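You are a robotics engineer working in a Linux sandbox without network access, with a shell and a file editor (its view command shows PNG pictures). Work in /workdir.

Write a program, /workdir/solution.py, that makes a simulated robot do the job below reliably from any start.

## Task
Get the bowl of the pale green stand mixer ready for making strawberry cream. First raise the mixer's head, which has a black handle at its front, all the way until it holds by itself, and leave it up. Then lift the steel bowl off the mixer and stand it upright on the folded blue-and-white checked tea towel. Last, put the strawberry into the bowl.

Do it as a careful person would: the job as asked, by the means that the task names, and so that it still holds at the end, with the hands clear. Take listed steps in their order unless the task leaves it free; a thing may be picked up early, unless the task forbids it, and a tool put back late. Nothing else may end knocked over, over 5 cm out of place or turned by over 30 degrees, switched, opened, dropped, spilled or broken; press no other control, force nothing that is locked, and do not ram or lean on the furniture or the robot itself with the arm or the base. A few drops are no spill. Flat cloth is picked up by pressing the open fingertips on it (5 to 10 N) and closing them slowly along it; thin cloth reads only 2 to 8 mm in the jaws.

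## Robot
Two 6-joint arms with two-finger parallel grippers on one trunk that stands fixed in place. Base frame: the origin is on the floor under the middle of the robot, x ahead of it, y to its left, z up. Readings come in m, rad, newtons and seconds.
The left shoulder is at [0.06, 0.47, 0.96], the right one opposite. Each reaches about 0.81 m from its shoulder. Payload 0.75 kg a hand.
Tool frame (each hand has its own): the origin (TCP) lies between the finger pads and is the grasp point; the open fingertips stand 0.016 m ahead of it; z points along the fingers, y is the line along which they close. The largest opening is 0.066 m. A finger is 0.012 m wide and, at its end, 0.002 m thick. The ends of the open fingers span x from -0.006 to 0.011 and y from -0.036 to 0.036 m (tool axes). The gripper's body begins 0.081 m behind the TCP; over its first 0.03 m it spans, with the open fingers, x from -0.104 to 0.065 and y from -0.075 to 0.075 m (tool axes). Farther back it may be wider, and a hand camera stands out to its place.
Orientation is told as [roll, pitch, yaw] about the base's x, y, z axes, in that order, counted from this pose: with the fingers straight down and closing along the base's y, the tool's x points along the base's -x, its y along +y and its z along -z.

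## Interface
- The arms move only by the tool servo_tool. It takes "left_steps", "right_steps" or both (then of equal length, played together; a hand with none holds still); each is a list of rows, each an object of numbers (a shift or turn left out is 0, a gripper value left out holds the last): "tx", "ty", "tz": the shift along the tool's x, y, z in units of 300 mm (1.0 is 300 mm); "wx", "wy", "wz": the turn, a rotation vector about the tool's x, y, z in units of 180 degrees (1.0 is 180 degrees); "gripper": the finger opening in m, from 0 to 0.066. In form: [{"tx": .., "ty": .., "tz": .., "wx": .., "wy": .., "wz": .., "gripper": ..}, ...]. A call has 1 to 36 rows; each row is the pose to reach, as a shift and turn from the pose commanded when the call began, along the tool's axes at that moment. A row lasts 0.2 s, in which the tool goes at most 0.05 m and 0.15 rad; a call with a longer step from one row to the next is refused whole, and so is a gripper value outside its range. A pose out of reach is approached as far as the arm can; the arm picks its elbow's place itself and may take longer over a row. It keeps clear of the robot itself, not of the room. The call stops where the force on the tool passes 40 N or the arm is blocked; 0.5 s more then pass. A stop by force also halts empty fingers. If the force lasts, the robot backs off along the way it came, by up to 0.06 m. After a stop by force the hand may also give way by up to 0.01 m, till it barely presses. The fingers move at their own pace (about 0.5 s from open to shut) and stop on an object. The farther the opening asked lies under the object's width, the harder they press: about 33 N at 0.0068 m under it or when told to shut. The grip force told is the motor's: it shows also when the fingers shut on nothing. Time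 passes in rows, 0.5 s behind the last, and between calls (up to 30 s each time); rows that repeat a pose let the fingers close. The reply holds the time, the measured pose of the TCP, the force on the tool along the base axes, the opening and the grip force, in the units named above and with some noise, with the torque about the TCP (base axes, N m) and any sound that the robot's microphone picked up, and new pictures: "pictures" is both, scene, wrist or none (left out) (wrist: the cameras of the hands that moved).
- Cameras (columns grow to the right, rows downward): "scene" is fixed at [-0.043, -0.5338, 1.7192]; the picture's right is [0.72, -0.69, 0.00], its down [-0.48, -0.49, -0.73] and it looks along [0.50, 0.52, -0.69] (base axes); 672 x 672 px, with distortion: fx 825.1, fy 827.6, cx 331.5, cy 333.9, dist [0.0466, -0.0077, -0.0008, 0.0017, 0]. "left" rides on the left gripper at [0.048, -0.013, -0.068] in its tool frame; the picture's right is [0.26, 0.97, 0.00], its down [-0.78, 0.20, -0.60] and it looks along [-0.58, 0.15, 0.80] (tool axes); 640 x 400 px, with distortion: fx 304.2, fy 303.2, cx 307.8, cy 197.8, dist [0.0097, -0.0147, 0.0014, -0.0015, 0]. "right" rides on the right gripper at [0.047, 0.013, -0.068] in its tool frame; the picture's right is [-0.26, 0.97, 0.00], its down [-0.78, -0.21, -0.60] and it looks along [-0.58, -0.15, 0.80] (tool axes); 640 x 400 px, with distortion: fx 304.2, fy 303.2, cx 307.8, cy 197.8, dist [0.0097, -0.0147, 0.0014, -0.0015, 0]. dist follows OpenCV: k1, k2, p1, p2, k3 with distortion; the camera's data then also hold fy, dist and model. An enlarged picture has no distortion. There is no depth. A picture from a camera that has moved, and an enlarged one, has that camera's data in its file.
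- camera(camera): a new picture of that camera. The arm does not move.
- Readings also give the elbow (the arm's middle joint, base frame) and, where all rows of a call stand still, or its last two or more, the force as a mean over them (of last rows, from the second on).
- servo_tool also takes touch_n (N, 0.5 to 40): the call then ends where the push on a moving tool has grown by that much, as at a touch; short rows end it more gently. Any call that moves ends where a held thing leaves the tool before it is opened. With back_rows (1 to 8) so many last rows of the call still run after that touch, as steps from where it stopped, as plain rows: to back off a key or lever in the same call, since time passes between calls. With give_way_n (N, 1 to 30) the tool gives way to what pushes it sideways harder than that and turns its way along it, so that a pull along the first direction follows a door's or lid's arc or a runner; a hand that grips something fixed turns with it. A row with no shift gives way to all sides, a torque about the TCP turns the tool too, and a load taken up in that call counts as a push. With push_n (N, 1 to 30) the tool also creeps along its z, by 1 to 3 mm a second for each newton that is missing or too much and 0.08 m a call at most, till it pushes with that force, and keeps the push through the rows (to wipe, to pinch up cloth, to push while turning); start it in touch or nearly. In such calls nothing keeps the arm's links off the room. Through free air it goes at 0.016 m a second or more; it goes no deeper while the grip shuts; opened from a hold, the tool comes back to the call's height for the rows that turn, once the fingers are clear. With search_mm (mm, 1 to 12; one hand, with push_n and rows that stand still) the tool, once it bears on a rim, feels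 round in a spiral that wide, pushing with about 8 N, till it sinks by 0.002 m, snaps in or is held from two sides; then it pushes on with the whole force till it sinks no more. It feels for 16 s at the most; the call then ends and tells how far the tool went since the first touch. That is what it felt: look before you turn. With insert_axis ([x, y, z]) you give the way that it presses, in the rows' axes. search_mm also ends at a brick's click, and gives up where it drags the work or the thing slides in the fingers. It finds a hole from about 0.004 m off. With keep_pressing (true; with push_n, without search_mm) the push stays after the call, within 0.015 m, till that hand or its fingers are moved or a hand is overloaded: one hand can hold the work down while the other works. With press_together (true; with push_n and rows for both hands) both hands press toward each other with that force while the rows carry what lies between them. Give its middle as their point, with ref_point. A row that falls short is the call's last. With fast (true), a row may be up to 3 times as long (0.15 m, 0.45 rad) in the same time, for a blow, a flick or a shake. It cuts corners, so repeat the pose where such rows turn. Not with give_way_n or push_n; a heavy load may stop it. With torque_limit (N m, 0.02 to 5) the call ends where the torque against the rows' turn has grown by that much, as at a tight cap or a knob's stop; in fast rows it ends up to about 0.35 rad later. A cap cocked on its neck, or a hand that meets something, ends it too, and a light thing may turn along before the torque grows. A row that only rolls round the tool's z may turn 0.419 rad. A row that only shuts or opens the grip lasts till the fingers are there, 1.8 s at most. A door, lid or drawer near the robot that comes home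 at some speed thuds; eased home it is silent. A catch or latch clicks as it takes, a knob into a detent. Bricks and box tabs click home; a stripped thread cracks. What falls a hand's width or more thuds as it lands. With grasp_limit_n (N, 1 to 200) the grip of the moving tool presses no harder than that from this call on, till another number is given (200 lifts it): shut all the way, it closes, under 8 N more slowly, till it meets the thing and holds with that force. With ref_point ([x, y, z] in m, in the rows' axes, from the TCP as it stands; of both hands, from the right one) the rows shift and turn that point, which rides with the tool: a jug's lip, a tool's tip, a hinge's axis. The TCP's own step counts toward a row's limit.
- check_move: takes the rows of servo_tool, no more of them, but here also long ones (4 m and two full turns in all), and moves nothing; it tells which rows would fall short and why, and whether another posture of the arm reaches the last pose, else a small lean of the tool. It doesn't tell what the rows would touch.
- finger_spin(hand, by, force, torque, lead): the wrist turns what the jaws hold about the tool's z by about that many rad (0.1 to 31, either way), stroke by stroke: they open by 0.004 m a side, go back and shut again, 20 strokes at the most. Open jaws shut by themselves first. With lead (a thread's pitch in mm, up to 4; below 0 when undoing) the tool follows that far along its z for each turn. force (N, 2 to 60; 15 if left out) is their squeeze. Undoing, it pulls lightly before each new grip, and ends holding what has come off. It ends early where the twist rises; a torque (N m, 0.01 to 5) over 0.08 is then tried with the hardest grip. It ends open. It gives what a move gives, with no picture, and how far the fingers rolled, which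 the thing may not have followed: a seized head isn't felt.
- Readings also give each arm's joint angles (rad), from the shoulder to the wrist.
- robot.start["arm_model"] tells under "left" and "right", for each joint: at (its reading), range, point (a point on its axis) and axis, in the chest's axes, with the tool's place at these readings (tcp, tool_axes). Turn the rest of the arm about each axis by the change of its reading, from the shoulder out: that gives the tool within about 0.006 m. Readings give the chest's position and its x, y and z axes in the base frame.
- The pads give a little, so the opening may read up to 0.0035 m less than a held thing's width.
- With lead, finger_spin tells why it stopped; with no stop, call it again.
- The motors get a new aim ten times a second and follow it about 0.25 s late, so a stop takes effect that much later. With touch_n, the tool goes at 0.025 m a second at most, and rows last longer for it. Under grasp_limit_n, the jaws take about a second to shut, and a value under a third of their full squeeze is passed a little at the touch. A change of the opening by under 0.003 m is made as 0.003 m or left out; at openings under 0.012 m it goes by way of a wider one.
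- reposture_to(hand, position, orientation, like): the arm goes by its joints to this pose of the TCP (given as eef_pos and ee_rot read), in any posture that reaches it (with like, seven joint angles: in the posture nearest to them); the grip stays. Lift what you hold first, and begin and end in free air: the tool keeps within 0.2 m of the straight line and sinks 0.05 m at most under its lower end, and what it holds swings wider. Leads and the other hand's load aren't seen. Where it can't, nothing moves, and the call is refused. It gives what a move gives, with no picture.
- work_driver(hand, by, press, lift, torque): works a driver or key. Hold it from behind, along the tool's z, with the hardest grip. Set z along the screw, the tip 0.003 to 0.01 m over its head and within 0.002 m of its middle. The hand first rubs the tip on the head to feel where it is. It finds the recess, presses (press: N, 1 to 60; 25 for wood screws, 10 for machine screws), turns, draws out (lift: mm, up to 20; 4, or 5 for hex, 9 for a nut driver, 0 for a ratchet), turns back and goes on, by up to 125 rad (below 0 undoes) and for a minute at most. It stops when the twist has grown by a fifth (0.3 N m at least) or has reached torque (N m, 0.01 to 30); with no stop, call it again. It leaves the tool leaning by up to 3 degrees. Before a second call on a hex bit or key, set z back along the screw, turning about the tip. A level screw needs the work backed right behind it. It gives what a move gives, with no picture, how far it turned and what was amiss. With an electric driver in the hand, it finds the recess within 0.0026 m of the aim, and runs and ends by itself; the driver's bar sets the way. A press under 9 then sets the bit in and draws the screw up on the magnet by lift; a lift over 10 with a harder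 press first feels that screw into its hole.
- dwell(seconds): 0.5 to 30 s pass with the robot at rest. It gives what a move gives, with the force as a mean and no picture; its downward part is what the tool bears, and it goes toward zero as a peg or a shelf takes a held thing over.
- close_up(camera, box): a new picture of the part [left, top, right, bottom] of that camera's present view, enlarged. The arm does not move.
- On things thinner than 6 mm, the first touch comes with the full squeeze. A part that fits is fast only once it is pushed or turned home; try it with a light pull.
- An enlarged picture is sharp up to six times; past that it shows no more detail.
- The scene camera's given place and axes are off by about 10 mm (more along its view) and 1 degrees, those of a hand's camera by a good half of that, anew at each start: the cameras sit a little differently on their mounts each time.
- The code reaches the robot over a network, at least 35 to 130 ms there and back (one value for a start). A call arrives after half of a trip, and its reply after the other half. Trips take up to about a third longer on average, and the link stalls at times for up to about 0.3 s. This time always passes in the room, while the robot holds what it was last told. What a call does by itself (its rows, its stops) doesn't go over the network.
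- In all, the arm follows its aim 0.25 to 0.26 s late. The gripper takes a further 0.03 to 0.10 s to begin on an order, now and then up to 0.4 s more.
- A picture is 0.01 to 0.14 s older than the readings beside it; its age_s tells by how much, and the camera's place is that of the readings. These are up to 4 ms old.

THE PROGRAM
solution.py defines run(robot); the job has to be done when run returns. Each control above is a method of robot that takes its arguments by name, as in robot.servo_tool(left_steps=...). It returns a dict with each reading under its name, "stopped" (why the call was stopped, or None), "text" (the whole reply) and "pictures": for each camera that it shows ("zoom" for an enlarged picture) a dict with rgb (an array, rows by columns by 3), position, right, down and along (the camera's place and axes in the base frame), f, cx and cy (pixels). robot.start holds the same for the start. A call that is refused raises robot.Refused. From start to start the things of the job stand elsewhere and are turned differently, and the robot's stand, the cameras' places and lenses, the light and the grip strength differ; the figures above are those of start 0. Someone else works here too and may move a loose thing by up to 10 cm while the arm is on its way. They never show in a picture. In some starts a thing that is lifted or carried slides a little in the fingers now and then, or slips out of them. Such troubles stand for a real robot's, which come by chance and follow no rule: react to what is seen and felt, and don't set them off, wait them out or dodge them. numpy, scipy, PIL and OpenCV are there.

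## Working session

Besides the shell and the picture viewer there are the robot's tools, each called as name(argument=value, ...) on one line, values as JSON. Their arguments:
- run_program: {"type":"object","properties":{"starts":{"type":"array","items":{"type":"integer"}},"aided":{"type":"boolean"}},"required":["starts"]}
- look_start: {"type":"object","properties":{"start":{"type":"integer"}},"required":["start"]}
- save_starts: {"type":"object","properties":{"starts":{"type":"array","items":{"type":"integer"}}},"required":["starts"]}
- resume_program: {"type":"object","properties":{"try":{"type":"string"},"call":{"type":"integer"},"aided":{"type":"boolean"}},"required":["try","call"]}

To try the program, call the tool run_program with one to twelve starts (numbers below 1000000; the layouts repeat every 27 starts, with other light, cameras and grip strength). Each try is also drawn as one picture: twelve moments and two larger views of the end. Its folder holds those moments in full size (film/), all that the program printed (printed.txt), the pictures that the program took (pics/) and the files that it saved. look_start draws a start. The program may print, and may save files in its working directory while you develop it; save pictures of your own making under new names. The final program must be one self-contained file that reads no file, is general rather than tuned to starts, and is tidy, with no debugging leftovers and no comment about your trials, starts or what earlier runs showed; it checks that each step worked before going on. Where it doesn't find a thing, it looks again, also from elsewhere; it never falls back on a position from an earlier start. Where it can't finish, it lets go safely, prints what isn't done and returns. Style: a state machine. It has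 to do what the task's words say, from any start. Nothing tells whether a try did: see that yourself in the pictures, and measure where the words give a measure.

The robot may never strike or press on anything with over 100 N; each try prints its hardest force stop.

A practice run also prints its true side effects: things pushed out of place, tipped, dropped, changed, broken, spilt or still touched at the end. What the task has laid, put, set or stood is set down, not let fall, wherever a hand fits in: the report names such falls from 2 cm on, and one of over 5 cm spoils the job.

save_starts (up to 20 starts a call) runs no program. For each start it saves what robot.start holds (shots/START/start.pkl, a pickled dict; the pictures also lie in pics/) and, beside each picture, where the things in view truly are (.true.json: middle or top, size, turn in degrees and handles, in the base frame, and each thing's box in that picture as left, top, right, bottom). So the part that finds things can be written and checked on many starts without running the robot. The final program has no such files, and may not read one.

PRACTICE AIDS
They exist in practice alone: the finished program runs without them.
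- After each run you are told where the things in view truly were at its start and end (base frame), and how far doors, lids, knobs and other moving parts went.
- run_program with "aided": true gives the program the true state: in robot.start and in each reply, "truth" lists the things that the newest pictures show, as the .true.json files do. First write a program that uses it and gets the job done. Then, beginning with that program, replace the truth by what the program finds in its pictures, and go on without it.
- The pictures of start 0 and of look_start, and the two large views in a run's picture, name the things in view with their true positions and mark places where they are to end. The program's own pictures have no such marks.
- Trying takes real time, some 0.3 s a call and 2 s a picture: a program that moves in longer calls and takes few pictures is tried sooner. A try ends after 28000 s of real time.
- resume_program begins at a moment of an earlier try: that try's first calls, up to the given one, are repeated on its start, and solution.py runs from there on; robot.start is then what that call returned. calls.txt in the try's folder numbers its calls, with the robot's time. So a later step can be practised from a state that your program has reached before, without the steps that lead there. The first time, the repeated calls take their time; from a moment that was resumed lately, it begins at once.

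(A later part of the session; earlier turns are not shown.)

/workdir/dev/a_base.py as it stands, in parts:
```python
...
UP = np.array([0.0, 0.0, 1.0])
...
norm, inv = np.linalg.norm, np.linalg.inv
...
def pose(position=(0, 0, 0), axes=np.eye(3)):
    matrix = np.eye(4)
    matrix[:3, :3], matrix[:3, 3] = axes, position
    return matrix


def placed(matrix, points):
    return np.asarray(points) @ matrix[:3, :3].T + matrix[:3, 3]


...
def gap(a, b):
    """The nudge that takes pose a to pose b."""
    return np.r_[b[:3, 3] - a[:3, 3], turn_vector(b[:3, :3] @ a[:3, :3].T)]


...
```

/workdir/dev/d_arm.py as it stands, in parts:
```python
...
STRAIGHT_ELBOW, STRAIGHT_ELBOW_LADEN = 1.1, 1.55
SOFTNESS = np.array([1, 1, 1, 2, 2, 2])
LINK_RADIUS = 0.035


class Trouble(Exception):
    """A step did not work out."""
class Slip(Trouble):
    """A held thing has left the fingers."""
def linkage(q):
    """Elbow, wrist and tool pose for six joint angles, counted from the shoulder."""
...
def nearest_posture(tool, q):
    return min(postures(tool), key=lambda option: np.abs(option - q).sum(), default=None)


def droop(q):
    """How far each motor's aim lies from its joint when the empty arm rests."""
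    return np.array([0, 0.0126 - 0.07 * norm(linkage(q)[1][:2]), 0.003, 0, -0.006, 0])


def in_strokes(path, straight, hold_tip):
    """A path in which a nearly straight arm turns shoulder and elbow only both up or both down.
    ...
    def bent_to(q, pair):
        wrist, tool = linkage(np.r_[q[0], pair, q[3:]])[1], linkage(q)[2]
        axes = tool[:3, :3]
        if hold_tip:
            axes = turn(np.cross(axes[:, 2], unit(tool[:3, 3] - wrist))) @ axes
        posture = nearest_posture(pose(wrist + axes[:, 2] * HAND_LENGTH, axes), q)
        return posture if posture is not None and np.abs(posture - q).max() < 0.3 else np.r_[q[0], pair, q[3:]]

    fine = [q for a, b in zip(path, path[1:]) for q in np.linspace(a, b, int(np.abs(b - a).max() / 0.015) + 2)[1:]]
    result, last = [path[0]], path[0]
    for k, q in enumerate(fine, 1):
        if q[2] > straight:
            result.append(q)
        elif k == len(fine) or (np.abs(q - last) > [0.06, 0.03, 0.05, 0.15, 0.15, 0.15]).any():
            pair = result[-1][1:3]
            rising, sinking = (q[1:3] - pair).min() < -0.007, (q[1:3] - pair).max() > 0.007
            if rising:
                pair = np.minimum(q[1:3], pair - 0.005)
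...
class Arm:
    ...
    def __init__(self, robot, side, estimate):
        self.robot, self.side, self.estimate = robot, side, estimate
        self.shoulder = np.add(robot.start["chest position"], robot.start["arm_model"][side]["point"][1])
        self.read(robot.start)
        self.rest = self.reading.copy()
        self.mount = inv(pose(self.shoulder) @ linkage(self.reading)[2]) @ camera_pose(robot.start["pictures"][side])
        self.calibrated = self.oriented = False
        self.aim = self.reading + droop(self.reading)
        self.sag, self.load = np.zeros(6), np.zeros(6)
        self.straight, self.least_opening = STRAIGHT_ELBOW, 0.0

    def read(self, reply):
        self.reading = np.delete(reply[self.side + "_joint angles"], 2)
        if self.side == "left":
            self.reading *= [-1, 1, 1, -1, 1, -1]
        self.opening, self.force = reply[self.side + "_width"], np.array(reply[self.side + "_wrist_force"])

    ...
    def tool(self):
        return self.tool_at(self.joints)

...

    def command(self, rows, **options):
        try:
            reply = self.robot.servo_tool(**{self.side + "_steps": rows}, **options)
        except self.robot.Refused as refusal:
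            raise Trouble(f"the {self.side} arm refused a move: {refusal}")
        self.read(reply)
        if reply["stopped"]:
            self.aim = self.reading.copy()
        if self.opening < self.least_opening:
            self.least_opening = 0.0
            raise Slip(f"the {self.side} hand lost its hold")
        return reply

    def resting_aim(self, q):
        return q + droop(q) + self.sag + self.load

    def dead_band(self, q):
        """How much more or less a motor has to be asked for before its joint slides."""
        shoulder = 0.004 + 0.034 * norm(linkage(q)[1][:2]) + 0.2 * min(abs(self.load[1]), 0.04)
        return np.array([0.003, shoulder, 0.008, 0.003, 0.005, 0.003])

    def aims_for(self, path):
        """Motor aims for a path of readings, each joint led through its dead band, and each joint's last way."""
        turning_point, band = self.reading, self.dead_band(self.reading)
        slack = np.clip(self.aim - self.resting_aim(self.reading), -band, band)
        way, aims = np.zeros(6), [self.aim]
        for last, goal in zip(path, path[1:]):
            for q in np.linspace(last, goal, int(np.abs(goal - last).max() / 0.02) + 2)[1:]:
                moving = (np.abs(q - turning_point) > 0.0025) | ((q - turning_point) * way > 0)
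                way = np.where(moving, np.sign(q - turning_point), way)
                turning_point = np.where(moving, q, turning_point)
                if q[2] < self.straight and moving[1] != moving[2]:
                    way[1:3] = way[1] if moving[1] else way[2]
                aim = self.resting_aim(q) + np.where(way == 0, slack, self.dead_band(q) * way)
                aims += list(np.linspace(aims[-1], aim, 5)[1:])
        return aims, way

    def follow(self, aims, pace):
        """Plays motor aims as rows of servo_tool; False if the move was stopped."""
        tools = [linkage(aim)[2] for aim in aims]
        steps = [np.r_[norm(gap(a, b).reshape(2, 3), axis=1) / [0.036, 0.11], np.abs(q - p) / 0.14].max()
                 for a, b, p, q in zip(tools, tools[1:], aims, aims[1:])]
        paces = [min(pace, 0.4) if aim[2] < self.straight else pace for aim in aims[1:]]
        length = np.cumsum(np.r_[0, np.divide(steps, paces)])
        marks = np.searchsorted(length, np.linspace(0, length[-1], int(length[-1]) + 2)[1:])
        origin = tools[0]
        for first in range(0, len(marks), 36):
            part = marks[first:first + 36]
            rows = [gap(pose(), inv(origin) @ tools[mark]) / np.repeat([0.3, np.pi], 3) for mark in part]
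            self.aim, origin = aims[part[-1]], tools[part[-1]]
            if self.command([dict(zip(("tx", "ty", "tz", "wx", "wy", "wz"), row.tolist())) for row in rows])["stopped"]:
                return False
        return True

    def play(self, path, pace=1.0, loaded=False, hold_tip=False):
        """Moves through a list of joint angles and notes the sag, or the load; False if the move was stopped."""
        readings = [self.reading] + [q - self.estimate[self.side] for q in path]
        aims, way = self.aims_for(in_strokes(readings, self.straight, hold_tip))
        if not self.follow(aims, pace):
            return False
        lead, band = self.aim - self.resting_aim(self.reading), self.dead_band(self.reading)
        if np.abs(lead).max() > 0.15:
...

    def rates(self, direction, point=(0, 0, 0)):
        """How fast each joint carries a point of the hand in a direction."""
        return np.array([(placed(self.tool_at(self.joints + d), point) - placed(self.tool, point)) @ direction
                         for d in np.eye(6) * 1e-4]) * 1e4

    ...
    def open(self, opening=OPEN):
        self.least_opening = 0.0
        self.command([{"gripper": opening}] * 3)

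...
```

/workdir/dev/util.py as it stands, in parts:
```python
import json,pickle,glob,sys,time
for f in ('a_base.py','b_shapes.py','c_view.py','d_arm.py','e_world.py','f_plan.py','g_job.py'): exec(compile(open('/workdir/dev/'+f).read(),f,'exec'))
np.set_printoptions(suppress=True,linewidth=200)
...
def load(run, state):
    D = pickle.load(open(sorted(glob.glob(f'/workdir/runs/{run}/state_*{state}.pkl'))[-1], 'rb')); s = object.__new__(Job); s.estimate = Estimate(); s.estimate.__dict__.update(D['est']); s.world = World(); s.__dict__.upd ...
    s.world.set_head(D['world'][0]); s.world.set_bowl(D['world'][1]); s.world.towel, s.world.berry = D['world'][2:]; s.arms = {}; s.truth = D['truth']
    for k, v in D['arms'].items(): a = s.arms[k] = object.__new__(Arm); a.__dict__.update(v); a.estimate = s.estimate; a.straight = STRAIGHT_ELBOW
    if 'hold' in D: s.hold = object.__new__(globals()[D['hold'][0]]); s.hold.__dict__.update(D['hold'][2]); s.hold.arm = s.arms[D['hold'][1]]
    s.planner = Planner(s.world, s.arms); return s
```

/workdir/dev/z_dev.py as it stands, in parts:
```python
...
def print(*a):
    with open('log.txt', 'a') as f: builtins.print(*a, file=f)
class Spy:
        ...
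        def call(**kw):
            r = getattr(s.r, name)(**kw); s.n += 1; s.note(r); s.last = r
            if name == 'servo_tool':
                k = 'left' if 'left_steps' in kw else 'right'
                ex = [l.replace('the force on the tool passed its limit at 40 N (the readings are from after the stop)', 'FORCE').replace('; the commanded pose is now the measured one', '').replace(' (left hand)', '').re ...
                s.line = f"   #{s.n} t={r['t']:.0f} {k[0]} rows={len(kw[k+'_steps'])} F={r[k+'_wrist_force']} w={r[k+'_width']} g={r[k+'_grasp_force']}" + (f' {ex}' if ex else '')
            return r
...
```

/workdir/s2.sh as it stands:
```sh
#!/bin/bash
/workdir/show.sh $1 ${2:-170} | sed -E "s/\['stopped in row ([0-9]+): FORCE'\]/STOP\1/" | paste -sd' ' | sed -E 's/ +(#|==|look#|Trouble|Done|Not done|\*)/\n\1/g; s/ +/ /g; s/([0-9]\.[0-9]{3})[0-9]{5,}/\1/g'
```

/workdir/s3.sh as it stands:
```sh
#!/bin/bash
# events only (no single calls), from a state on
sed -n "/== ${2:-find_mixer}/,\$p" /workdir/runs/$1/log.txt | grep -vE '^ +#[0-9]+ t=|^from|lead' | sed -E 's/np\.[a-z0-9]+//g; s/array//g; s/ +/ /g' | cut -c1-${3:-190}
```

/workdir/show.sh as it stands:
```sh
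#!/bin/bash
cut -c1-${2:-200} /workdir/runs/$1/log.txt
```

```bash
cd /workdir; ./s2.sh 027_start11 2>/dev/null | sed -n '/== grasp_bowl call 46/,/== check_bowl call 103/p' | cut -c1-200 | sed -E 's/head 4[0-9.]+ //; s/towel \[.*strawberry \[[^]]*\]//' | head -75
```

```text
== grasp_bowl call 46 cpu 5 bowl [ 205 0 -116] tilt 0 yaw 0 foot 0.79 
* rim_grip right 285 50 -1 0 [ 112 -215 -66] 30
#47 t=130 r rows=23 F=[1.6, 1.5, 3.5] w=0.0657 g=0.0 p [308 -77 17] q [ 0.53 0.32 1.6 -2.47 -0.44 -0.99]
look#48 right True rim:20/23 foot:13/17 shift [-1.6 0.9 2.2] [ 0.2 0.4 -0.2] |z| 0.6 mixer err [11. -1. 1. -9.]
#49 t=131 r rows=4 F=[-13.5, -10.5, 1.4] w=0.0657 g=0.0 p [272 -84 -19] q [ 0.57 0.47 1.48 -2.52 -0.41 -0.92]
#50 t=132 r rows=3 F=[-7.6, -6.2, 2.7] w=0.0356 g=0.1 p [271 -83 -18] q [ 0.57 0.47 1.47 -2.52 -0.4 -0.92]
#51 t=134 r rows=5 F=[-15.4, -13.1, 2.4] w=0.0356 g=0.2 p [221 -96 -62] q [ 0.61 0.68 1.26 -2.59 -0.38 -0.83]
#52 t=135 r rows=3 F=[-11.0, -7.5, 3.1] w=0.0059 g=24.0 p [220 -97 -64] q [ 0.62 0.69 1.26 -2.59 -0.38 -0.82]
== carry_bowl call 52 cpu 7 bowl [ 216 -4 -115] tilt 2 yaw -6 foot 0.789 
#53 t=137 r rows=6 F=[8.8, 7.6, -19.6] w=0.0079 g=24.0 p [219 -93 -42] q [ 0.61 0.67 1.2 -2.68 -0.46 -0.72]
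#54 t=139 r rows=5 F=[19.9, 12.6, -4.7] w=0.0079 g=23.9 p [221 -95 -46] q [ 0.61 0.67 1.22 -2.67 -0.45 -0.75]
#55 t=141 r rows=5 F=[-1.9, -1.2, -1.8] w=0.0079 g=24.7 STOP5 p [222 -98 -44] q [ 0.61 0.67 1.21 -2.68 -0.47 -0.73]
#56 t=143 r rows=10 F=[-3.7, -2.8, -0.7] w=0.0076 g=23.9 STOP9 p [ 223 -101 -43] q [ 0.62 0.66 1.21 -2.69 -0.49 -0.7 ]
* moved bowl [ 224 -18 -114] tilt 9 yaw -8 foot 0.771  nominal [206. -5. -25.] load [ 2. -61. 0. 5. 8
#57 t=145 r rows=21 F=[-4.4, -2.9, -1.4] w=0.0073 g=23.8 STOP6 p [ 225 -107 -45] q [ 0.62 0.66 1.22 -2.68 -0.5 -0.72]
#58 t=147 r rows=21 F=[-1.4, -0.5, 0.0] w=0.0073 g=23.5 STOP8 p [ 227 -116 -45] q [ 0.63 0.66 1.21 -2.68 -0.52 -0.73]
#59 t=149 r rows=21 F=[-2.9, -1.4, -1.1] w=0.0073 g=24.0 STOP8 p [ 227 -122 -44] q [ 0.64 0.65 1.21 -2.68 -0.53 -0.73]
#60 t=151 r rows=21 F=[-2.3, -0.8, 0.1] w=0.0076 g=24.2 STOP7 p [ 228 -127 -43] q [ 0.65 0.65 1.21 -2.68 -0.54 -0.73]
#61 t=153 r rows=20 F=[-4.3, -3.2, -0.7] w=0.0076 g=24.2 STOP7 p [ 228 -131 -41] q [ 0.65 0.65 1.21 -2.67 -0.54 -0.74]
#62 t=155 r rows=20 F=[-1.2, -1.5, 0.1] w=0.0076 g=24.2 STOP7 p [ 228 -133 -41] q [ 0.65 0.65 1.21 -2.66 -0.55 -0.74]
#63 t=157 r rows=20 F=[0.5, -0.7, -1.3] w=0.0079 g=24.4 STOP8 p [ 227 -138 -38] q [ 0.66 0.65 1.2 -2.65 -0.55 -0.77]
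#64 t=159 r rows=20 F=[-4.5, -3.7, -1.1] w=0.0076 g=24.1 STOP8 p [ 228 -143 -37] q [ 0.66 0.64 1.2 -2.65 -0.56 -0.76]
Trouble: the right arm was stopped.
== recover call 64 cpu 7 bowl [ 216 -62 -114] tilt 11 yaw -1 foot 0.771 
== stand_bowl call 64 cpu 7 bowl [ 216 -62 -114] tilt 11 yaw -1 foot 0.771 
#65 t=160 r rows=4 F=[8.9, 7.2, 2.2] w=0.0073 g=23.9 p [ 228 -142 -40] q [ 0.66 0.64 1.23 -2.62 -0.52 -0.8 ]
#66 t=162 r rows=5 F=[-0.6, 0.3, 5.7] w=0.0053 g=24.0 p [ 228 -144 -63] q [ 0.67 0.68 1.23 -2.61 -0.51 -0.81]
* let go bowl [ 209 -52 -115] tilt 2 yaw 3 foot 0.785 
#67 t=163 r rows=2 F=[-13.5, -7.3, -3.2] w=0.005 g=24.2 p [ 229 -146 -66] q [ 0.67 0.68 1.23 -2.6 -0.52 -0.81]
#68 t=164 r rows=3 F=[-5.4, -4.9, -1.0] w=0.036 g=0.0 p [ 229 -143 -65] q [ 0.67 0.68 1.23 -2.62 -0.52 -0.8 ]
#69 t=167 r rows=12 F=[15.2, 12.0, -1.8] w=0.036 g=0.1 p [ 309 -109 13] q [ 0.57 0.35 1.51 -2.58 -0.62 -0.88]
#70 t=168 r rows=3 F=[16.3, 10.8, -0.2] w=0.066 g=0.1 p [ 310 -109 12] q [ 0.57 0.35 1.52 -2.58 -0.62 -0.88]
== check_bowl call 70 cpu 7 bowl [ 207 -50 -116] tilt 0 yaw 3 foot 0.791 
look#71 scene True head:130/138 handle:34/40 foot:19/25 shift [-0.1 0.7 -0.1] [-0. 0. -0.1] |z| 0.4 mixer err [10. -1. 1. -8.]
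* find_towel (array([ 83, -220]), 0)
look#72 scene True head:130/138 handle:34/40 foot:19/25 shift [-0. 0.5 -0.1] [-0. 0. -0.1] |z| 0.3 mixer err [10. -0. 1. -7.]
* fit_bowl mid [ 208 -50 -117] foot [ 208 -50 -192] tilt 0.1
* find_towel (array([ 83, -220]), 0)
== grasp_bowl call 72 cpu 8 bowl [ 207 -50 -116] tilt 0 yaw 3 foot 0.791 
* rim_grip right 285 50 -1 0 [ 114 -214 -66] 21
#73 t=171 r rows=2 F=[17.7, 10.1, -0.4] w=0.066 g=0.0 p [ 319 -116 14] q [ 0.58 0.28 1.65 -2.41 -0.47 -1.08]
look#74 right True rim:19/22 foot:7/9 shift [-0.5 -0.6 0.5] [ 0. 0. -0.] |z| 0.4 mixer err [10. -1. 0. -7.]
#75 t=172 r rows=4 F=[-13.3, -10.1, 1.7] w=0.066 g=0.0 p [ 285 -126 -19] q [ 0.62 0.42 1.56 -2.38 -0.41 -1.1 ]
#76 t=174 r rows=3 F=[-9.3, -8.0, 1.2] w=0.036 g=0.0 p [ 283 -125 -17] q [ 0.62 0.42 1.56 -2.38 -0.4 -1.1 ]
#77 t=175 r rows=5 F=[-14.8, -12.0, 2.6] w=0.036 g=0.1 p [ 234 -142 -62] q [ 0.67 0.63 1.35 -2.45 -0.38 -1. ]
#78 t=176 r rows=3 F=[-13.1, -9.0, 4.2] w=0.0046 g=23.8 p [ 232 -146 -62] q [ 0.67 0.64 1.34 -2.44 -0.38 -1. ]
== carry_bowl call 78 cpu 9 bowl [ 214 -52 -114] tilt 4 yaw -1 foot 0.782 
#79 t=178 r rows=6 F=[-0.3, 0.9, -16.8] w=0.0069 g=23.6 p [ 232 -144 -29] q [ 0.67 0.6 1.3 -2.54 -0.44 -0.88]
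* moved bowl [ 217 -64 -109] tilt 11 yaw -3 foot 0.774  nominal [207. -49. -10.] load [ -0. -22. -6. -12.
#80 t=184 r rows=25 F=[2.3, 3.2, -16.2] w=0.0069 g=23.6 p [ 260 -200 -30] q [ 0.75 0.51 1.45 -2.49 -0.4 -0.97]
#81 t=189 r rows=23 F=[-6.1, -7.1, -1.7] w=0.0069 g=23.8 p [ 243 -260 -36] q [ 0.84 0.59 1.32 -2.53 -0.45 -0.93]
#82 t=197 r rows=36 F=[1.0, 1.4, -11.2] w=0.0069 g=24.5 p [ 214 -288 -18] q [ 0.88 0.7 1.08 -2.62 -0.56 -0.84]
#83 t=205 r rows=36 F=[-9.7, -11.7, -12.5] w=0.0069 g=24.4 p [ 188 -294 -14] q [ 0.88 0.82 0.84 -2.7 -0.67 -0.75]
#84 t=206 r rows=4 F=[-5.0, -5.9, -2.2] w=0.0069 g=24.0 p [ 185 -295 -32] q [ 0.88 0.85 0.84 -2.68 -0.65 -0.76]
#85 t=214 r rows=36 F=[-7.1, -11.0, -2.1] w=0.0069 g=24.1 p [ 169 -298 -31] q [ 0.88 0.96 0.62 -2.73 -0.76 -0.69]
#86 t=216 r rows=10 F=[-2.5, -3.8, -1.5] w=0.0069 g=24.3 p [ 164 -297 -36] q [ 0.88 1. 0.57 -2.74 -0.76 -0.68]
* moved bowl [ 129 -223 -113] tilt 10 yaw 13 foot 0.772  nominal [ 114. -214. -15.] load [ -5. -16. -17. 12.
== aim_bowl call 86 cpu 9 bowl [ 129 -223 -113] tilt 10 yaw 13 foot 0.772 
look#87 scene True head:131/138 handle:34/40 foot:13/20 shift [-0.2 0.6 0. ] [-0. 0. -0.1] |z| 0.3 mixer err [10. -0. 1. -6.]
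* fit_bowl mid [ 127 -223 -108] foot [ 129 -236 -182] tilt 10.3
* find_towel (array([ 83, -220]), 0)
#88 t=219 r rows=14 F=[-3.9, -3.4, -2.4] w=0.0069 g=23.6 STOP9 p [ 171 -291 -32] q [ 0.86 1.01 0.52 -2.71 -0.87 -0.83]
#89 t=221 r rows=12 F=[0.2, 0.1, -2.4] w=0.0069 g=24.3 STOP4 p [ 172 -292 -32] q [ 0.86 1.01 0.52 -2.71 -0.88 -0.83]
#90 t=222 r rows=12 F=[-2.6, -3.5, -2.4] w=0.0069 g=23.8 STOP6 p [ 173 -293 -30] q [ 0.86 1.01 0.5 -2.69 -0.9 -0.85]
#91 t=224 r rows=18 F=[-2.7, -3.0, -1.6] w=0.0069 g=23.7 STOP5 p [ 174 -294 -30] q [ 0.86 1.01 0.5 -2.69 -0.91 -0.86]
#92 t=226 r rows=18 F=[-5.6, -6.1, -2.6] w=0.0069 g=23.9 STOP6 p [ 176 -295 -32] q [ 0.86 1.01 0.5 -2.69 -0.92 -0.87]
#93 t=228 r rows=18 F=[-0.6, -0.9, -2.3] w=0.0069 g=23.9 STOP7 p [ 181 -296 -43] q [ 0.86 1. 0.55 -2.67 -0.91 -0.9 ]
#94 t=230 r rows=11 F=[3.9, 4.8, 1.5] w=0.0069 g=24.3 p [ 174 -286 -55] q [ 0.84 1. 0.6 -2.63 -0.83 -1.1 ]
#95 t=232 r rows=8 F=[5.2, 4.2, 1.5] w=0.0069 g=23.6 p [ 177 -288 -62] q [ 0.85 1. 0.62 -2.64 -0.83 -1.1 ]
* moved bowl [ 118 -214 -120] tilt 0 yaw 28 foot 0.786  nominal [ 118. -215. -44.] load [ -2. -23. 14. 7.
== stand_bowl call 95 cpu 9 bowl [ 118 -214 -120] tilt 0 yaw 28 foot 0.786 
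#96 t=234 r rows=3 F=[6.3, 6.3, 2.4] w=0.0069 g=23.6 p [ 176 -288 -82] q [ 0.85 1.01 0.67 -2.61 -0.77 -1.14]
#97 t=235 r rows=2 F=[-9.3, -11.4, 5.7] w=0.0066 g=23.9 p [ 176 -291 -84] q [ 0.85 1.01 0.67 -2.61 -0.76 -1.14]
* let go bowl [ 117 -216 -139] tilt 2 yaw 27 foot 0.764 
#98 t=236 r rows=2 F=[-4.9, -5.6, -2.5] w=0.0066 g=24.4 p [ 177 -292 -85] q [ 0.86 1.02 0.67 -2.61 -0.77 -1.14]
```

```bash
cd /workdir/dev; python - <<'EOF'
import pickle,glob,numpy as np
np.set_printoptions(suppress=True,linewidth=200)
for r in ('027_start0','027_start3','027_start7','027_start11'):
    last={}
    for f in sorted(glob.glob(f'../runs/{r}/state_*.pkl')):
        D=pickle.load(open(f,'rb'))
        for k,a in D['arms'].items():
            v=tuple((np.r_[a['sag'],a['load']]*1e3).round().astype(int))
            if last.get(k)!=v and any(v): print(r[4:],f.split('state_')[1][:-4].ljust(18),k[0],np.array(v[:6]),np.array(v[6:]) if any(v[6:]) else '', a['reading'].round(2))
            last[k]=v
EOF
./../s3.sh 027_start0 check_berry 210 | sed -E 's/head [45][0-9.]+ //; s/towel \[[^]]*\]//' | head -60
```

```text
start0 010_raise_head     r [ -2   0  -8  25   5 -18]  [ 0.61  0.24  1.67 -0.12  0.2  -1.57]
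start0 042_check_head     r [ -2  -2   1 -12  -5  16]  [ 0.64  0.39  1.35 -0.03 -0.48 -1.51]
start0 051_carry_bowl     r [0 0 0 1 2 1]  [ 0.76  0.72  1.2  -1.01  1.04 -1.4 ]
start0 059_aim_bowl       r [0 0 0 1 2 1] [ -3 -22 -11   5  -7  24] [ 0.91  0.99  0.58 -0.56  0.84 -2.3 ]
start0 061_stand_bowl     r [0 0 0 1 2 1] [ -1 -29   4   0 -13  31] [ 0.92  1.01  0.61 -0.62  0.88 -2.03]
start0 070_check_bowl     r [ 1 -1 -1 -2 -3  3]  [ 1.03  0.65  1.12 -0.76  0.86 -1.84]
start0 080_carry_bowl     l [-2  2 -3  1 -1 -3]  [-0.48  0.52  1.45 -0.13  1.07 -0.73]
start0 080_carry_bowl     r [-3  3 -9  1  4 -2]  [ 0.   -0.34  1.59 -0.    1.89  0.  ]
start0 082_aim_bowl       l [-2  2 -3  1 -1 -3] [  2 -14  -5 -16  -2   5] [-0.39  0.49  1.28 -0.13  1.25 -0.66]
start0 084_stand_bowl     l [-2  2 -3  1 -1 -3] [ -1 -16  -1  -7  -5   3] [-0.41  0.53  1.31 -0.09  1.22 -0.69]
start0 090_check_bowl     l [ -2   4 -10  -6   7   1]  [-0.4   0.46  1.13 -0.07  1.46 -0.7 ]
start0 101_check_berry    l [  1  -4  -9 -29  -3  26]  [-1.24  0.57  1.65  0.52  0.24 -0.74]
start0 110_check_berry    l [-1 -1  1 -2 -5 -8]  [-0.99  0.66  0.95  0.01  0.92 -2.98]
start0 121_carry_berry    l [  1   3 -12 -26   5  17]  [-1.1   1.01  1.06  0.07  0.33 -0.18]
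start0 127_release_berry  l [ 1  3 -6 -7 -1 -6]  [-0.53  0.72  1.44 -0.06  0.42  0.02]
start0 131_check_berry    l [  1  -4   2 -10  -3   6]  [-0.53  0.5   1.25 -0.04  0.83 -0.02]
start0 138_finish         l [ 0 -2 -8 -4 -1  2]  [-0.68  0.09  1.61  0.12  1.12 -0.27]
start0 139_end            l [ 0 -7  4 -1  6 -3]  [-0.   -0.33  1.57 -0.    1.89  0.  ]
start3 010_raise_head     r [-4 -1 -3 13 -6 -8]  [ 0.56  0.07  1.91 -0.17  0.12 -1.44]
start3 037_check_head     r [ 0 12 -6  7 16 -6]  [ 0.59  0.19  1.62  0.06 -0.61 -1.5 ]
start7 010_raise_head     l [-2  4 -7  3 10 -9]  [-0.81  0.72  1.22  1.86  0.89 -0.46]
start7 025_recover        l [ -2   4 -41   3  10  -9] [ 15 -27 -16   9  12   0] [-0.73  0.56  1.02  1.58  0.76 -0.49]
start7 031_check_head     l [ 3  9  5  1  3 -7]  [-0.86  0.3   1.3   1.56  0.88 -0.46]
start7 042_raise_head     l [-3 13  4  2 10 -6]  [-0.75  0.48  1.13  1.52  0.84  2.64]
start7 060_check_head     l [  8   9  -7 -13  -4   6]  [-0.76  0.04  1.42  1.36  0.86  2.48]
start7 070_carry_bowl     l [-3 20 -6 -6 -2  4]  [-0.35  0.57  1.37  2.35 -0.92  1.6 ]
start7 075_aim_bowl       l [-3 20 -6 -6 -2  4] [  5 -17  -7   4   2  24] [-0.21 -0.22  2.38  2.21 -0.86  1.92]
start7 077_stand_bowl     l [-3 20 -6 -6 -2  4] [  1 -13  -6   5   6  25] [-0.26 -0.18  2.42  2.2  -0.7   1.99]
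start7 083_check_bowl     l [  9  13 -12   9  -6   6]  [ 0.04 -0.7   2.75  1.98 -0.74  2.52]
start7 093_carry_berry    l [ -6   6   6 -37   1  25]  [-1.01  0.83  1.44  0.64  0.24 -0.82]
start7 099_release_berry  l [ 2 21 -9 -8  4  8]  [-0.59  0.42  2.01  0.8   0.7  -1.84]
start7 103_check_berry    l [ 2 13 -3 -6  0 13]  [-0.6   0.12  1.83  0.53  1.08 -1.44]
start7 108_finish         l [-13  30 -21  -2   6  -6]  [-0.01 -0.2   1.87 -0.43  1.46 -0.14]
start7 109_end            l [-15  26 -16  14   8  -1]  [-0.   -0.33  1.58 -0.01  1.9  -0.01]
start11 011_raise_head     r [ 1 -1 -4 -6 -2 10]  [ 0.53  0.27  1.62 -0.06  0.22 -1.68]
start11 043_check_head     r [ 1 15 -4  8 12 -6]  [ 0.58  0.38  1.34 -0.03 -0.5  -1.49]
start11 052_carry_bowl     r [ -2  21 -10 -13  -4  16]  [ 0.63  0.7   1.26 -2.62 -0.36 -0.8 ]
start11 064_recover        r [ -2  21 -10 -13  -4  16] [  2 -61   0   5   8 -24] [ 0.68  0.65  1.21 -2.69 -0.54 -0.74]
start11 070_check_bowl     r [ 3 15 -9 -8  1 12]  [ 0.59  0.35  1.52 -2.62 -0.6  -0.86]
start11 078_carry_bowl     r [ 3 17 -9 -8  4 13]  [ 0.69  0.64  1.35 -2.48 -0.36 -0.98]
start11 086_aim_bowl       r [ 3 17 -9 -8  4 13] [ -5 -16 -17  12   1 -31] [ 0.9   1.    0.58 -2.78 -0.74 -0.66]
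start11 095_stand_bowl     r [ 3 17 -9 -8  4 13] [ -2 -23  14   7  15 -26] [ 0.86  1.01  0.62 -2.67 -0.81 -1.08]
start11 103_check_bowl     r [ 2 19 -4 -5  2 26]  [ 0.78  0.62  1.13 -2.54 -0.74 -1.31]
== check_berry call 91 cpu 11 bowl [ 85 -217 -140] tilt 0 yaw 46 foot 0.767  strawberry [ 446 -189 -214]
 look#92 scene True head:136/162 handle:36/40 rim:82/90 foot:21/41 shift [ 0. -0.1 0.3] [-0. -0. -0.] |z| 0.2 mixer err [ 4. 10. -3. 9.]
* find_berry [ 455 -187 -215]
== grasp_berry call 92 cpu 11 bowl [ 85 -217 -140] tilt 0 yaw 46 foot 0.767  strawberry [ 446 -189 -214]
* berry_grip left tilt 40 goal [ 67 -216 -177] 30 [-1.2 0.6 1.7 0.5 0.2 -0.6] [-0.6 0.5 1.2 0.3 1. -0.7]
 look#95 left False head:0/0 handle:0/0 rim:0/0 foot:18/33 shift [0. 0. 0.] [0. 0. 0.] |z| 0.4 mixer err [ 4. 10. -3. 9.]
 look#97 left False head:0/0 handle:0/0 rim:0/0 foot:9/20 shift [0. 0. 0.] [0. 0. 0.] |z| 0.3 mixer err [ 4. 10. -3. 9.]
 look#99 left True head:1/1 handle:0/0 rim:33/37 foot:9/27 shift [-0.3 -0.3 -0.1] [-0.1 0.4 -0.1] |z| 0.6 mixer err [ 4. 11. -4. 9.]
* find_berry [ 459 -188 -215]
* berry_grip left tilt 40 goal [ 67 -216 -177] 30 [-1.2 0.6 1.7 0.5 0.3 -0.6] [-0.6 0.5 1.2 0.3 1. -0.7]
 look#101 left False head:0/0 handle:0/0 rim:0/0 foot:3/12 shift [0. 0. 0.] [0. 0. 0.] |z| 0.1 mixer err [ 4. 11. -4. 9.]
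* find_berry [ 426 -135 -215]
Trouble: the strawberry is not where it was.
== recover call 101 cpu 16 bowl [ 85 -217 -140] tilt 0 yaw 46 foot 0.767  strawberry [ 415 -139 -214]
== check_berry call 101 cpu 16 bowl [ 85 -217 -140] tilt 0 yaw 46 foot 0.767  strawberry [ 415 -139 -214]
 look#102 scene True head:139/162 handle:37/40 rim:80/90 foot:20/41 shift [-0. 0.3 0.3] [-0. -0. 0.] |z| 0.2 mixer err [ 5. 11. -4. 9.]
* find_berry [ 423 -138 -215]
== grasp_berry call 102 cpu 16 bowl [ 85 -217 -140] tilt 0 yaw 46 foot 0.767  strawberry [ 412 -136 -214]
* berry_grip left tilt 40 goal [ 66 -205 -177] 30 [-1.1 0.7 1.5 0.2 0.3 -0.2] [-0.5 0.5 1.3 -0. 0.8 0.1]
 look#104 left False head:0/0 handle:0/0 rim:0/0 foot:21/30 shift [0. 0. 0.] [0. 0. 0.] |z| 0.4 mixer err [ 5. 11. -4. 9.]
 look#106 left False head:0/0 handle:0/0 rim:0/0 foot:4/20 shift [0. 0. 0.] [0. 0. 0.] |z| 0.5 mixer err [ 5. 11. -4. 9.]
 look#110 left False head:0/0 handle:0/0 rim:0/0 foot:8/9 shift [0. 0. 0.] [0. 0. 0.] |z| 0.7 mixer err [ 5. 11. -4. 9.]
Trouble: the left hand's camera does not make out the mixer.
== recover call 110 cpu 18 bowl [ 85 -217 -140] tilt 0 yaw 46 foot 0.767  strawberry [ 409 -131 -214]
== check_berry call 110 cpu 18 bowl [ 85 -217 -140] tilt 0 yaw 46 foot 0.767  strawberry [ 409 -131 -214]
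 look#111 scene True head:139/162 handle:36/40 rim:33/33 foot:21/34 shift [ 0. -0.3 0.2] [-0. -0. -0.] |z| 0.2 mixer err [ 5. 11. -4. 10.]
* find_berry [ 418 -129 -215]
== grasp_berry call 111 cpu 18 bowl [ 85 -217 -140] tilt 0 yaw 46 foot 0.767  strawberry [ 409 -131 -214]
* berry_grip left tilt 40 goal [ 66 -205 -177] 30 [-1.1 0.7 1.5 0.1 0.3 -0.2] [-0.5 0.5 1.3 -0. 0.8 0.1]
 look#113 left True head:0/0 handle:0/0 rim:7/7 foot:17/34 shift [-3.7 -0.1 -3.4] [-0.6 0.3 0.2] |z| 0.9 mixer err [ 4. 11. -4. 10.]
* find_berry [ 417 -131 -215]
* berry_grip left tilt 40 goal [ 66 -205 -177] 30 [-1.1 0.7 1.5 0.1 0.3 -0.2] [-0.5 0.5 1.3 -0. 0.8 0.1]
 look#116 left False head:0/0 handle:0/0 rim:0/0 foot:4/15 shift [0. 0. 0.] [0. 0. 0.] |z| 0.2 mixer err [ 4. 11. -4. 10.]
* find_berry [ 414 -132 -215]
* find_berry [ 415 -132 -215]
== carry_berry call 121 cpu 23 bowl [ 85 -217 -140] tilt 0 yaw 46 foot 0.767  strawberry [ 411 -131 -214]
 look#125 left True rim:26/34 shift [-0.8 1. 0.6] [ 0.2 0.1 -0. ] |z| 0.5 mixer err [ 4. 11. -4. 10.]
== release_berry call 127 cpu 23 bowl [ 80 -221 -138] tilt 4 yaw 43 foot 0.76  strawberry [ 60 -203 -175]
* let go bowl [ 80 -221 -138] tilt 4 yaw 43 foot 0.76  strawberry [ 60 -203 -175]
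* find_berry None
== check_berry call 131 cpu 23 bowl [ 78 -224 -140] tilt 0 yaw 43 foot 0.767  strawberry [ 54 -215 -191]
 look#132 scene True head:143/162 handle:37/40 rim:29/73 foot:22/41 shift [-0. 1. 0.1] [ 0. -0. 0.1] |z| 0.3 mixer err [ 4. 11. -4. 9.]
* find_berry None
 look#134 scene True head:150/162 handle:36/40 rim:36/90 foot:18/41 shift [-0. 1.5 0.2] [ 0. -0. 0.1] |z| 0.5 mixer err [ 4. 11. -4. 8.]
* find_berry None
 look#136 left True head:0/0 handle:0/0 rim:37/60 foot:3/10 shift [3. 1.6 3.3] [ 0.8 -0.1 -0.8] |z| 1.7 mixer err [ 3. 13. -4. 7.]
* find_berry None
 look#138 left True head:50/54 handle:0/0 rim:22/66 foot:7/14 shift [-0.3 0.6 0.7] [ 0. -0. 0.5] |z| 0.7 mixer err [ 3. 13. -4. 5.]
* find_berry [ 62 -224 -188]
== finish call 138 cpu 24 bowl [ 78 -224 -140] tilt 0 yaw 43 foot 0.767  strawberry [ 54 -215 -191]
== report call 139 cpu 24 bowl [ 78 -224 -140] tilt 0 yaw 43 foot 0.767  strawberry [ 54 -215 -191]
Done.
```

```bash
cd /workdir/dev; mkdir -p old; cp [a-g]_*.py old/; python - <<'EOF'
import re
s=open('d_arm.py').read()
def rep(a,b):
    global s
    assert s.count(a)==1,(s.count(a),a)
    s=s.replace(a,b)
rep('''        self.shoulder = np.add(robot.start["chest position"], robot.start["arm_model"][side]["point"][1])
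''','''        self.shoulder = np.add(robot.start["chest position"], robot.start["arm_model"][side]["point"][1])
        self.signs = np.array([-1, 1, 1, -1, 1, -1]) if side == "left" else np.ones(6)
''')
rep('''        self.reading = np.delete(reply[self.side + "_joint angles"], 2)
        if self.side == "left":
            self.reading *= [-1, 1, 1, -1, 1, -1]
''','''        self.reading = np.delete(reply[self.side + "_joint angles"], 2) * self.signs
''')
rep('''        self.sag, self.load = np.zeros(6), np.zeros(6)
''','''        self.sag, self.load, self.weight = np.zeros(6), np.zeros(6), None
''')
a=s.index('    def command(self'); b=s.index('    def resting_aim')
s=s[:a]+'''    def call(self, control, **arguments):
        try:
            reply = control(**arguments)
        except self.robot.Refused as refusal:
            raise Trouble(f"the {self.side} arm refused a move ({refusal})")
        self.read(reply)
        if reply["stopped"]:
            self.aim = self.reading.copy()
        if self.opening < self.least_opening:
            self.least_opening = 0.0
            raise Slip(f"the {self.side} hand lost its hold")
        return reply

    def command(self, rows, **options):
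        return self.call(self.robot.servo_tool, **{self.side + "_steps": rows}, **options)

    def skip_to(self, aim):
        """Goes to a nearby aim by the joints, which also leads through a straight wrist."""
        self.aim, tool = aim, pose(self.shoulder) @ linkage(aim)[2]
        self.call(self.robot.reposture_to, hand=self.side, position=tool[:3, 3].tolist(),
                  orientation=Rotation.from_matrix(tool[:3, :3] * [-1, 1, -1]).as_euler("xyz").tolist(),
                  like=np.insert(aim * self.signs, 2, 0.0).tolist())

'''+s[b:]
a=s.index('    def aims_for(self'); b=s.index('    def rates(self')
s=s[:a]+'''    def aims_for(self, path):
        """Motor aims for a path of readings, each joint led through its dead band, and each joint's last way.

        An aim is repeated where the arm should pause: at the end of a stroke, and at the very end.
        """
        turning_point, band = self.reading, self.dead_band(self.reading)
        slack = np.clip(self.aim - self.resting_aim(self.reading), -band, band)
        way, aims = np.zeros(6), [self.aim]
        for last, goal in zip(path, path[1:]):
            for q in joint_steps(last, goal, 0.02):
                moving = (np.abs(q - turning_point) > 0.0025) | ((q - turning_point) * way > 0)
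                way, before = np.where(moving, np.sign(q - turning_point), way), way
                turning_point = np.where(moving, q, turning_point)
                if q[2] < self.straight and moving[1] != moving[2]:
                    way[1:3] = way[1] if moving[1] else way[2]
                if q[2] < self.straight and way[1] * before[1] < 0:
                    aims.append(aims[-1])
                aim = self.resting_aim(q) + np.where(way == 0, slack, self.dead_band(q) * way)
                aims += joint_steps(aims[-1], aim, 0.005)
        return aims + aims[-1:], way

    def follow(self, aims, pace):
        """Plays motor aims as rows of servo_tool; False if the move was stopped or fell short."""
        tools = [linkage(aim)[2] for aim in aims]
        steps = np.array([np.r_[norm(gap(a, b).reshape(2, 3), axis=1) / [0.036, 0.11], np.abs(q - p) / 0.14].max()
                          for a, b, p, q in zip(tools, tools[1:], aims, aims[1:])])
        paces = [min(pace, 0.4) if aim[2] < self.straight else pace for aim in aims[1:]]
        length = np.cumsum(np.r_[0, np.where(steps < 1e-7, PAUSE_ROWS, steps / paces)])
        marks = np.searchsorted(length, np.linspace(0, length[-1], int(length[-1]) + 2)[1:])
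        origin = tools[0]
        for first in range(0, len(marks), 36):
            part = marks[first:first + 36]
            rows = [gap(pose(), inv(origin) @ tools[mark]) / np.repeat([0.3, np.pi], 3) for mark in part]
            self.aim, origin = aims[part[-1]], tools[part[-1]]
            reply = self.command([dict(zip(("tx", "ty", "tz", "wx", "wy", "wz"), row.tolist())) for row in rows])
            if reply["stopped"]:
                return False
            if "out of reach" in reply["text"]:
                reached = linkage(self.resting_aim(self.reading))[2]
                done = first + np.argmin([norm(gap(reached, tools[mark])) for mark in part])
                self.skip_to(aims[marks[min(done + 3, len(marks) - 1)]])
                return False
        return True

    def play(self, path, pace=1.0, loaded=False, hold_tip=False):
        """Moves through a list of joint angles and notes the sag, or the load; False if the move was stopped."""
        readings = [self.reading] + [q - self.estimate[self.side] for q in path]
        if self.weight is not None:
            usual = self.weight(self)
            self.load = np.clip(self.load, usual - LOAD_DOUBT, usual + LOAD_DOUBT)
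        aims, way = self.aims_for(in_strokes(readings, self.straight, hold_tip))
        if not self.follow(aims, pace):
            return False
        lead, band = self.aim - self.resting_aim(self.reading), self.dead_band(self.reading)
        if np.abs(lead).max() > 0.15:
            other = nearest_posture(linkage(self.aim)[2], self.reading)
            self.aim = self.aim if other is None else other
            return True
        surplus = lead - np.where(way == 0, np.clip(lead, -band, band), band * way)
        if loaded or self.weight is not None:
            self.load = self.load + surplus
        else:
            self.sag = np.clip(self.sag + surplus, -MOST_SAG, MOST_SAG)
        return True

'''+s[b:]
rep('''SOFTNESS = np.array([1, 1, 1, 2, 2, 2])
''','''SOFTNESS = np.array([1, 1, 1, 2, 2, 2])
MOST_SAG = np.array([0.02, 0.035, 0.025, 0.03, 0.03, 0.03])
LOAD_DOUBT = np.array([0.006, 0.012, 0.008, 0.015, 0.015, 0.015])
PAUSE_ROWS = 1.5
''')
rep('''def droop(q):''','''def joint_steps(a, b, pitch):
    """Joint angles on the straight way from a to b, without a."""
    return list(np.linspace(a, b, int(np.abs(b - a).max() / pitch) + 2)[1:])


def droop(q):''')
rep('''    fine = [q for a, b in zip(path, path[1:]) for q in np.linspace(a, b, int(np.abs(b - a).max() / 0.015) + 2)[1:]]
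''','''    fine = [q for a, b in zip(path, path[1:]) for q in joint_steps(a, b, 0.015)]
''')
open('d_arm.py','w').write(s)
EOF
cat > t10.py <<'EOF'
from util import *
for run,state in (('027_start11','aim_bowl'),('027_start0','059_aim_bowl'),('027_start0','082_aim_bowl'),('027_start7','aim_bowl')):
    j=load(run,state); a=j.hold.arm
    print(run,(a.load*1e3).round(),(-0.03*SOFTNESS*a.rates(-UP,placed(inv(j.hold.in_bowl),[0,0,-.07]))*1e3).round())
EOF
python t10.py
```

```text
027_start11 [ -5. -16. -17.  12.   1. -31.] [ -0. -23. -15.  -2.  10.  -5.]
027_start0 [ -3. -22. -11.   5.  -7.  24.] [ -0. -23. -15.   1. -10.   4.]
027_start0 [  2. -14.  -5. -16.  -2.   5.] [ -0. -17. -11.  -6.  -4.  -0.]
027_start7 [  5. -17.  -7.   4.   2.  24.] [ -0. -12. -12.  -5.   3.   4.]
```

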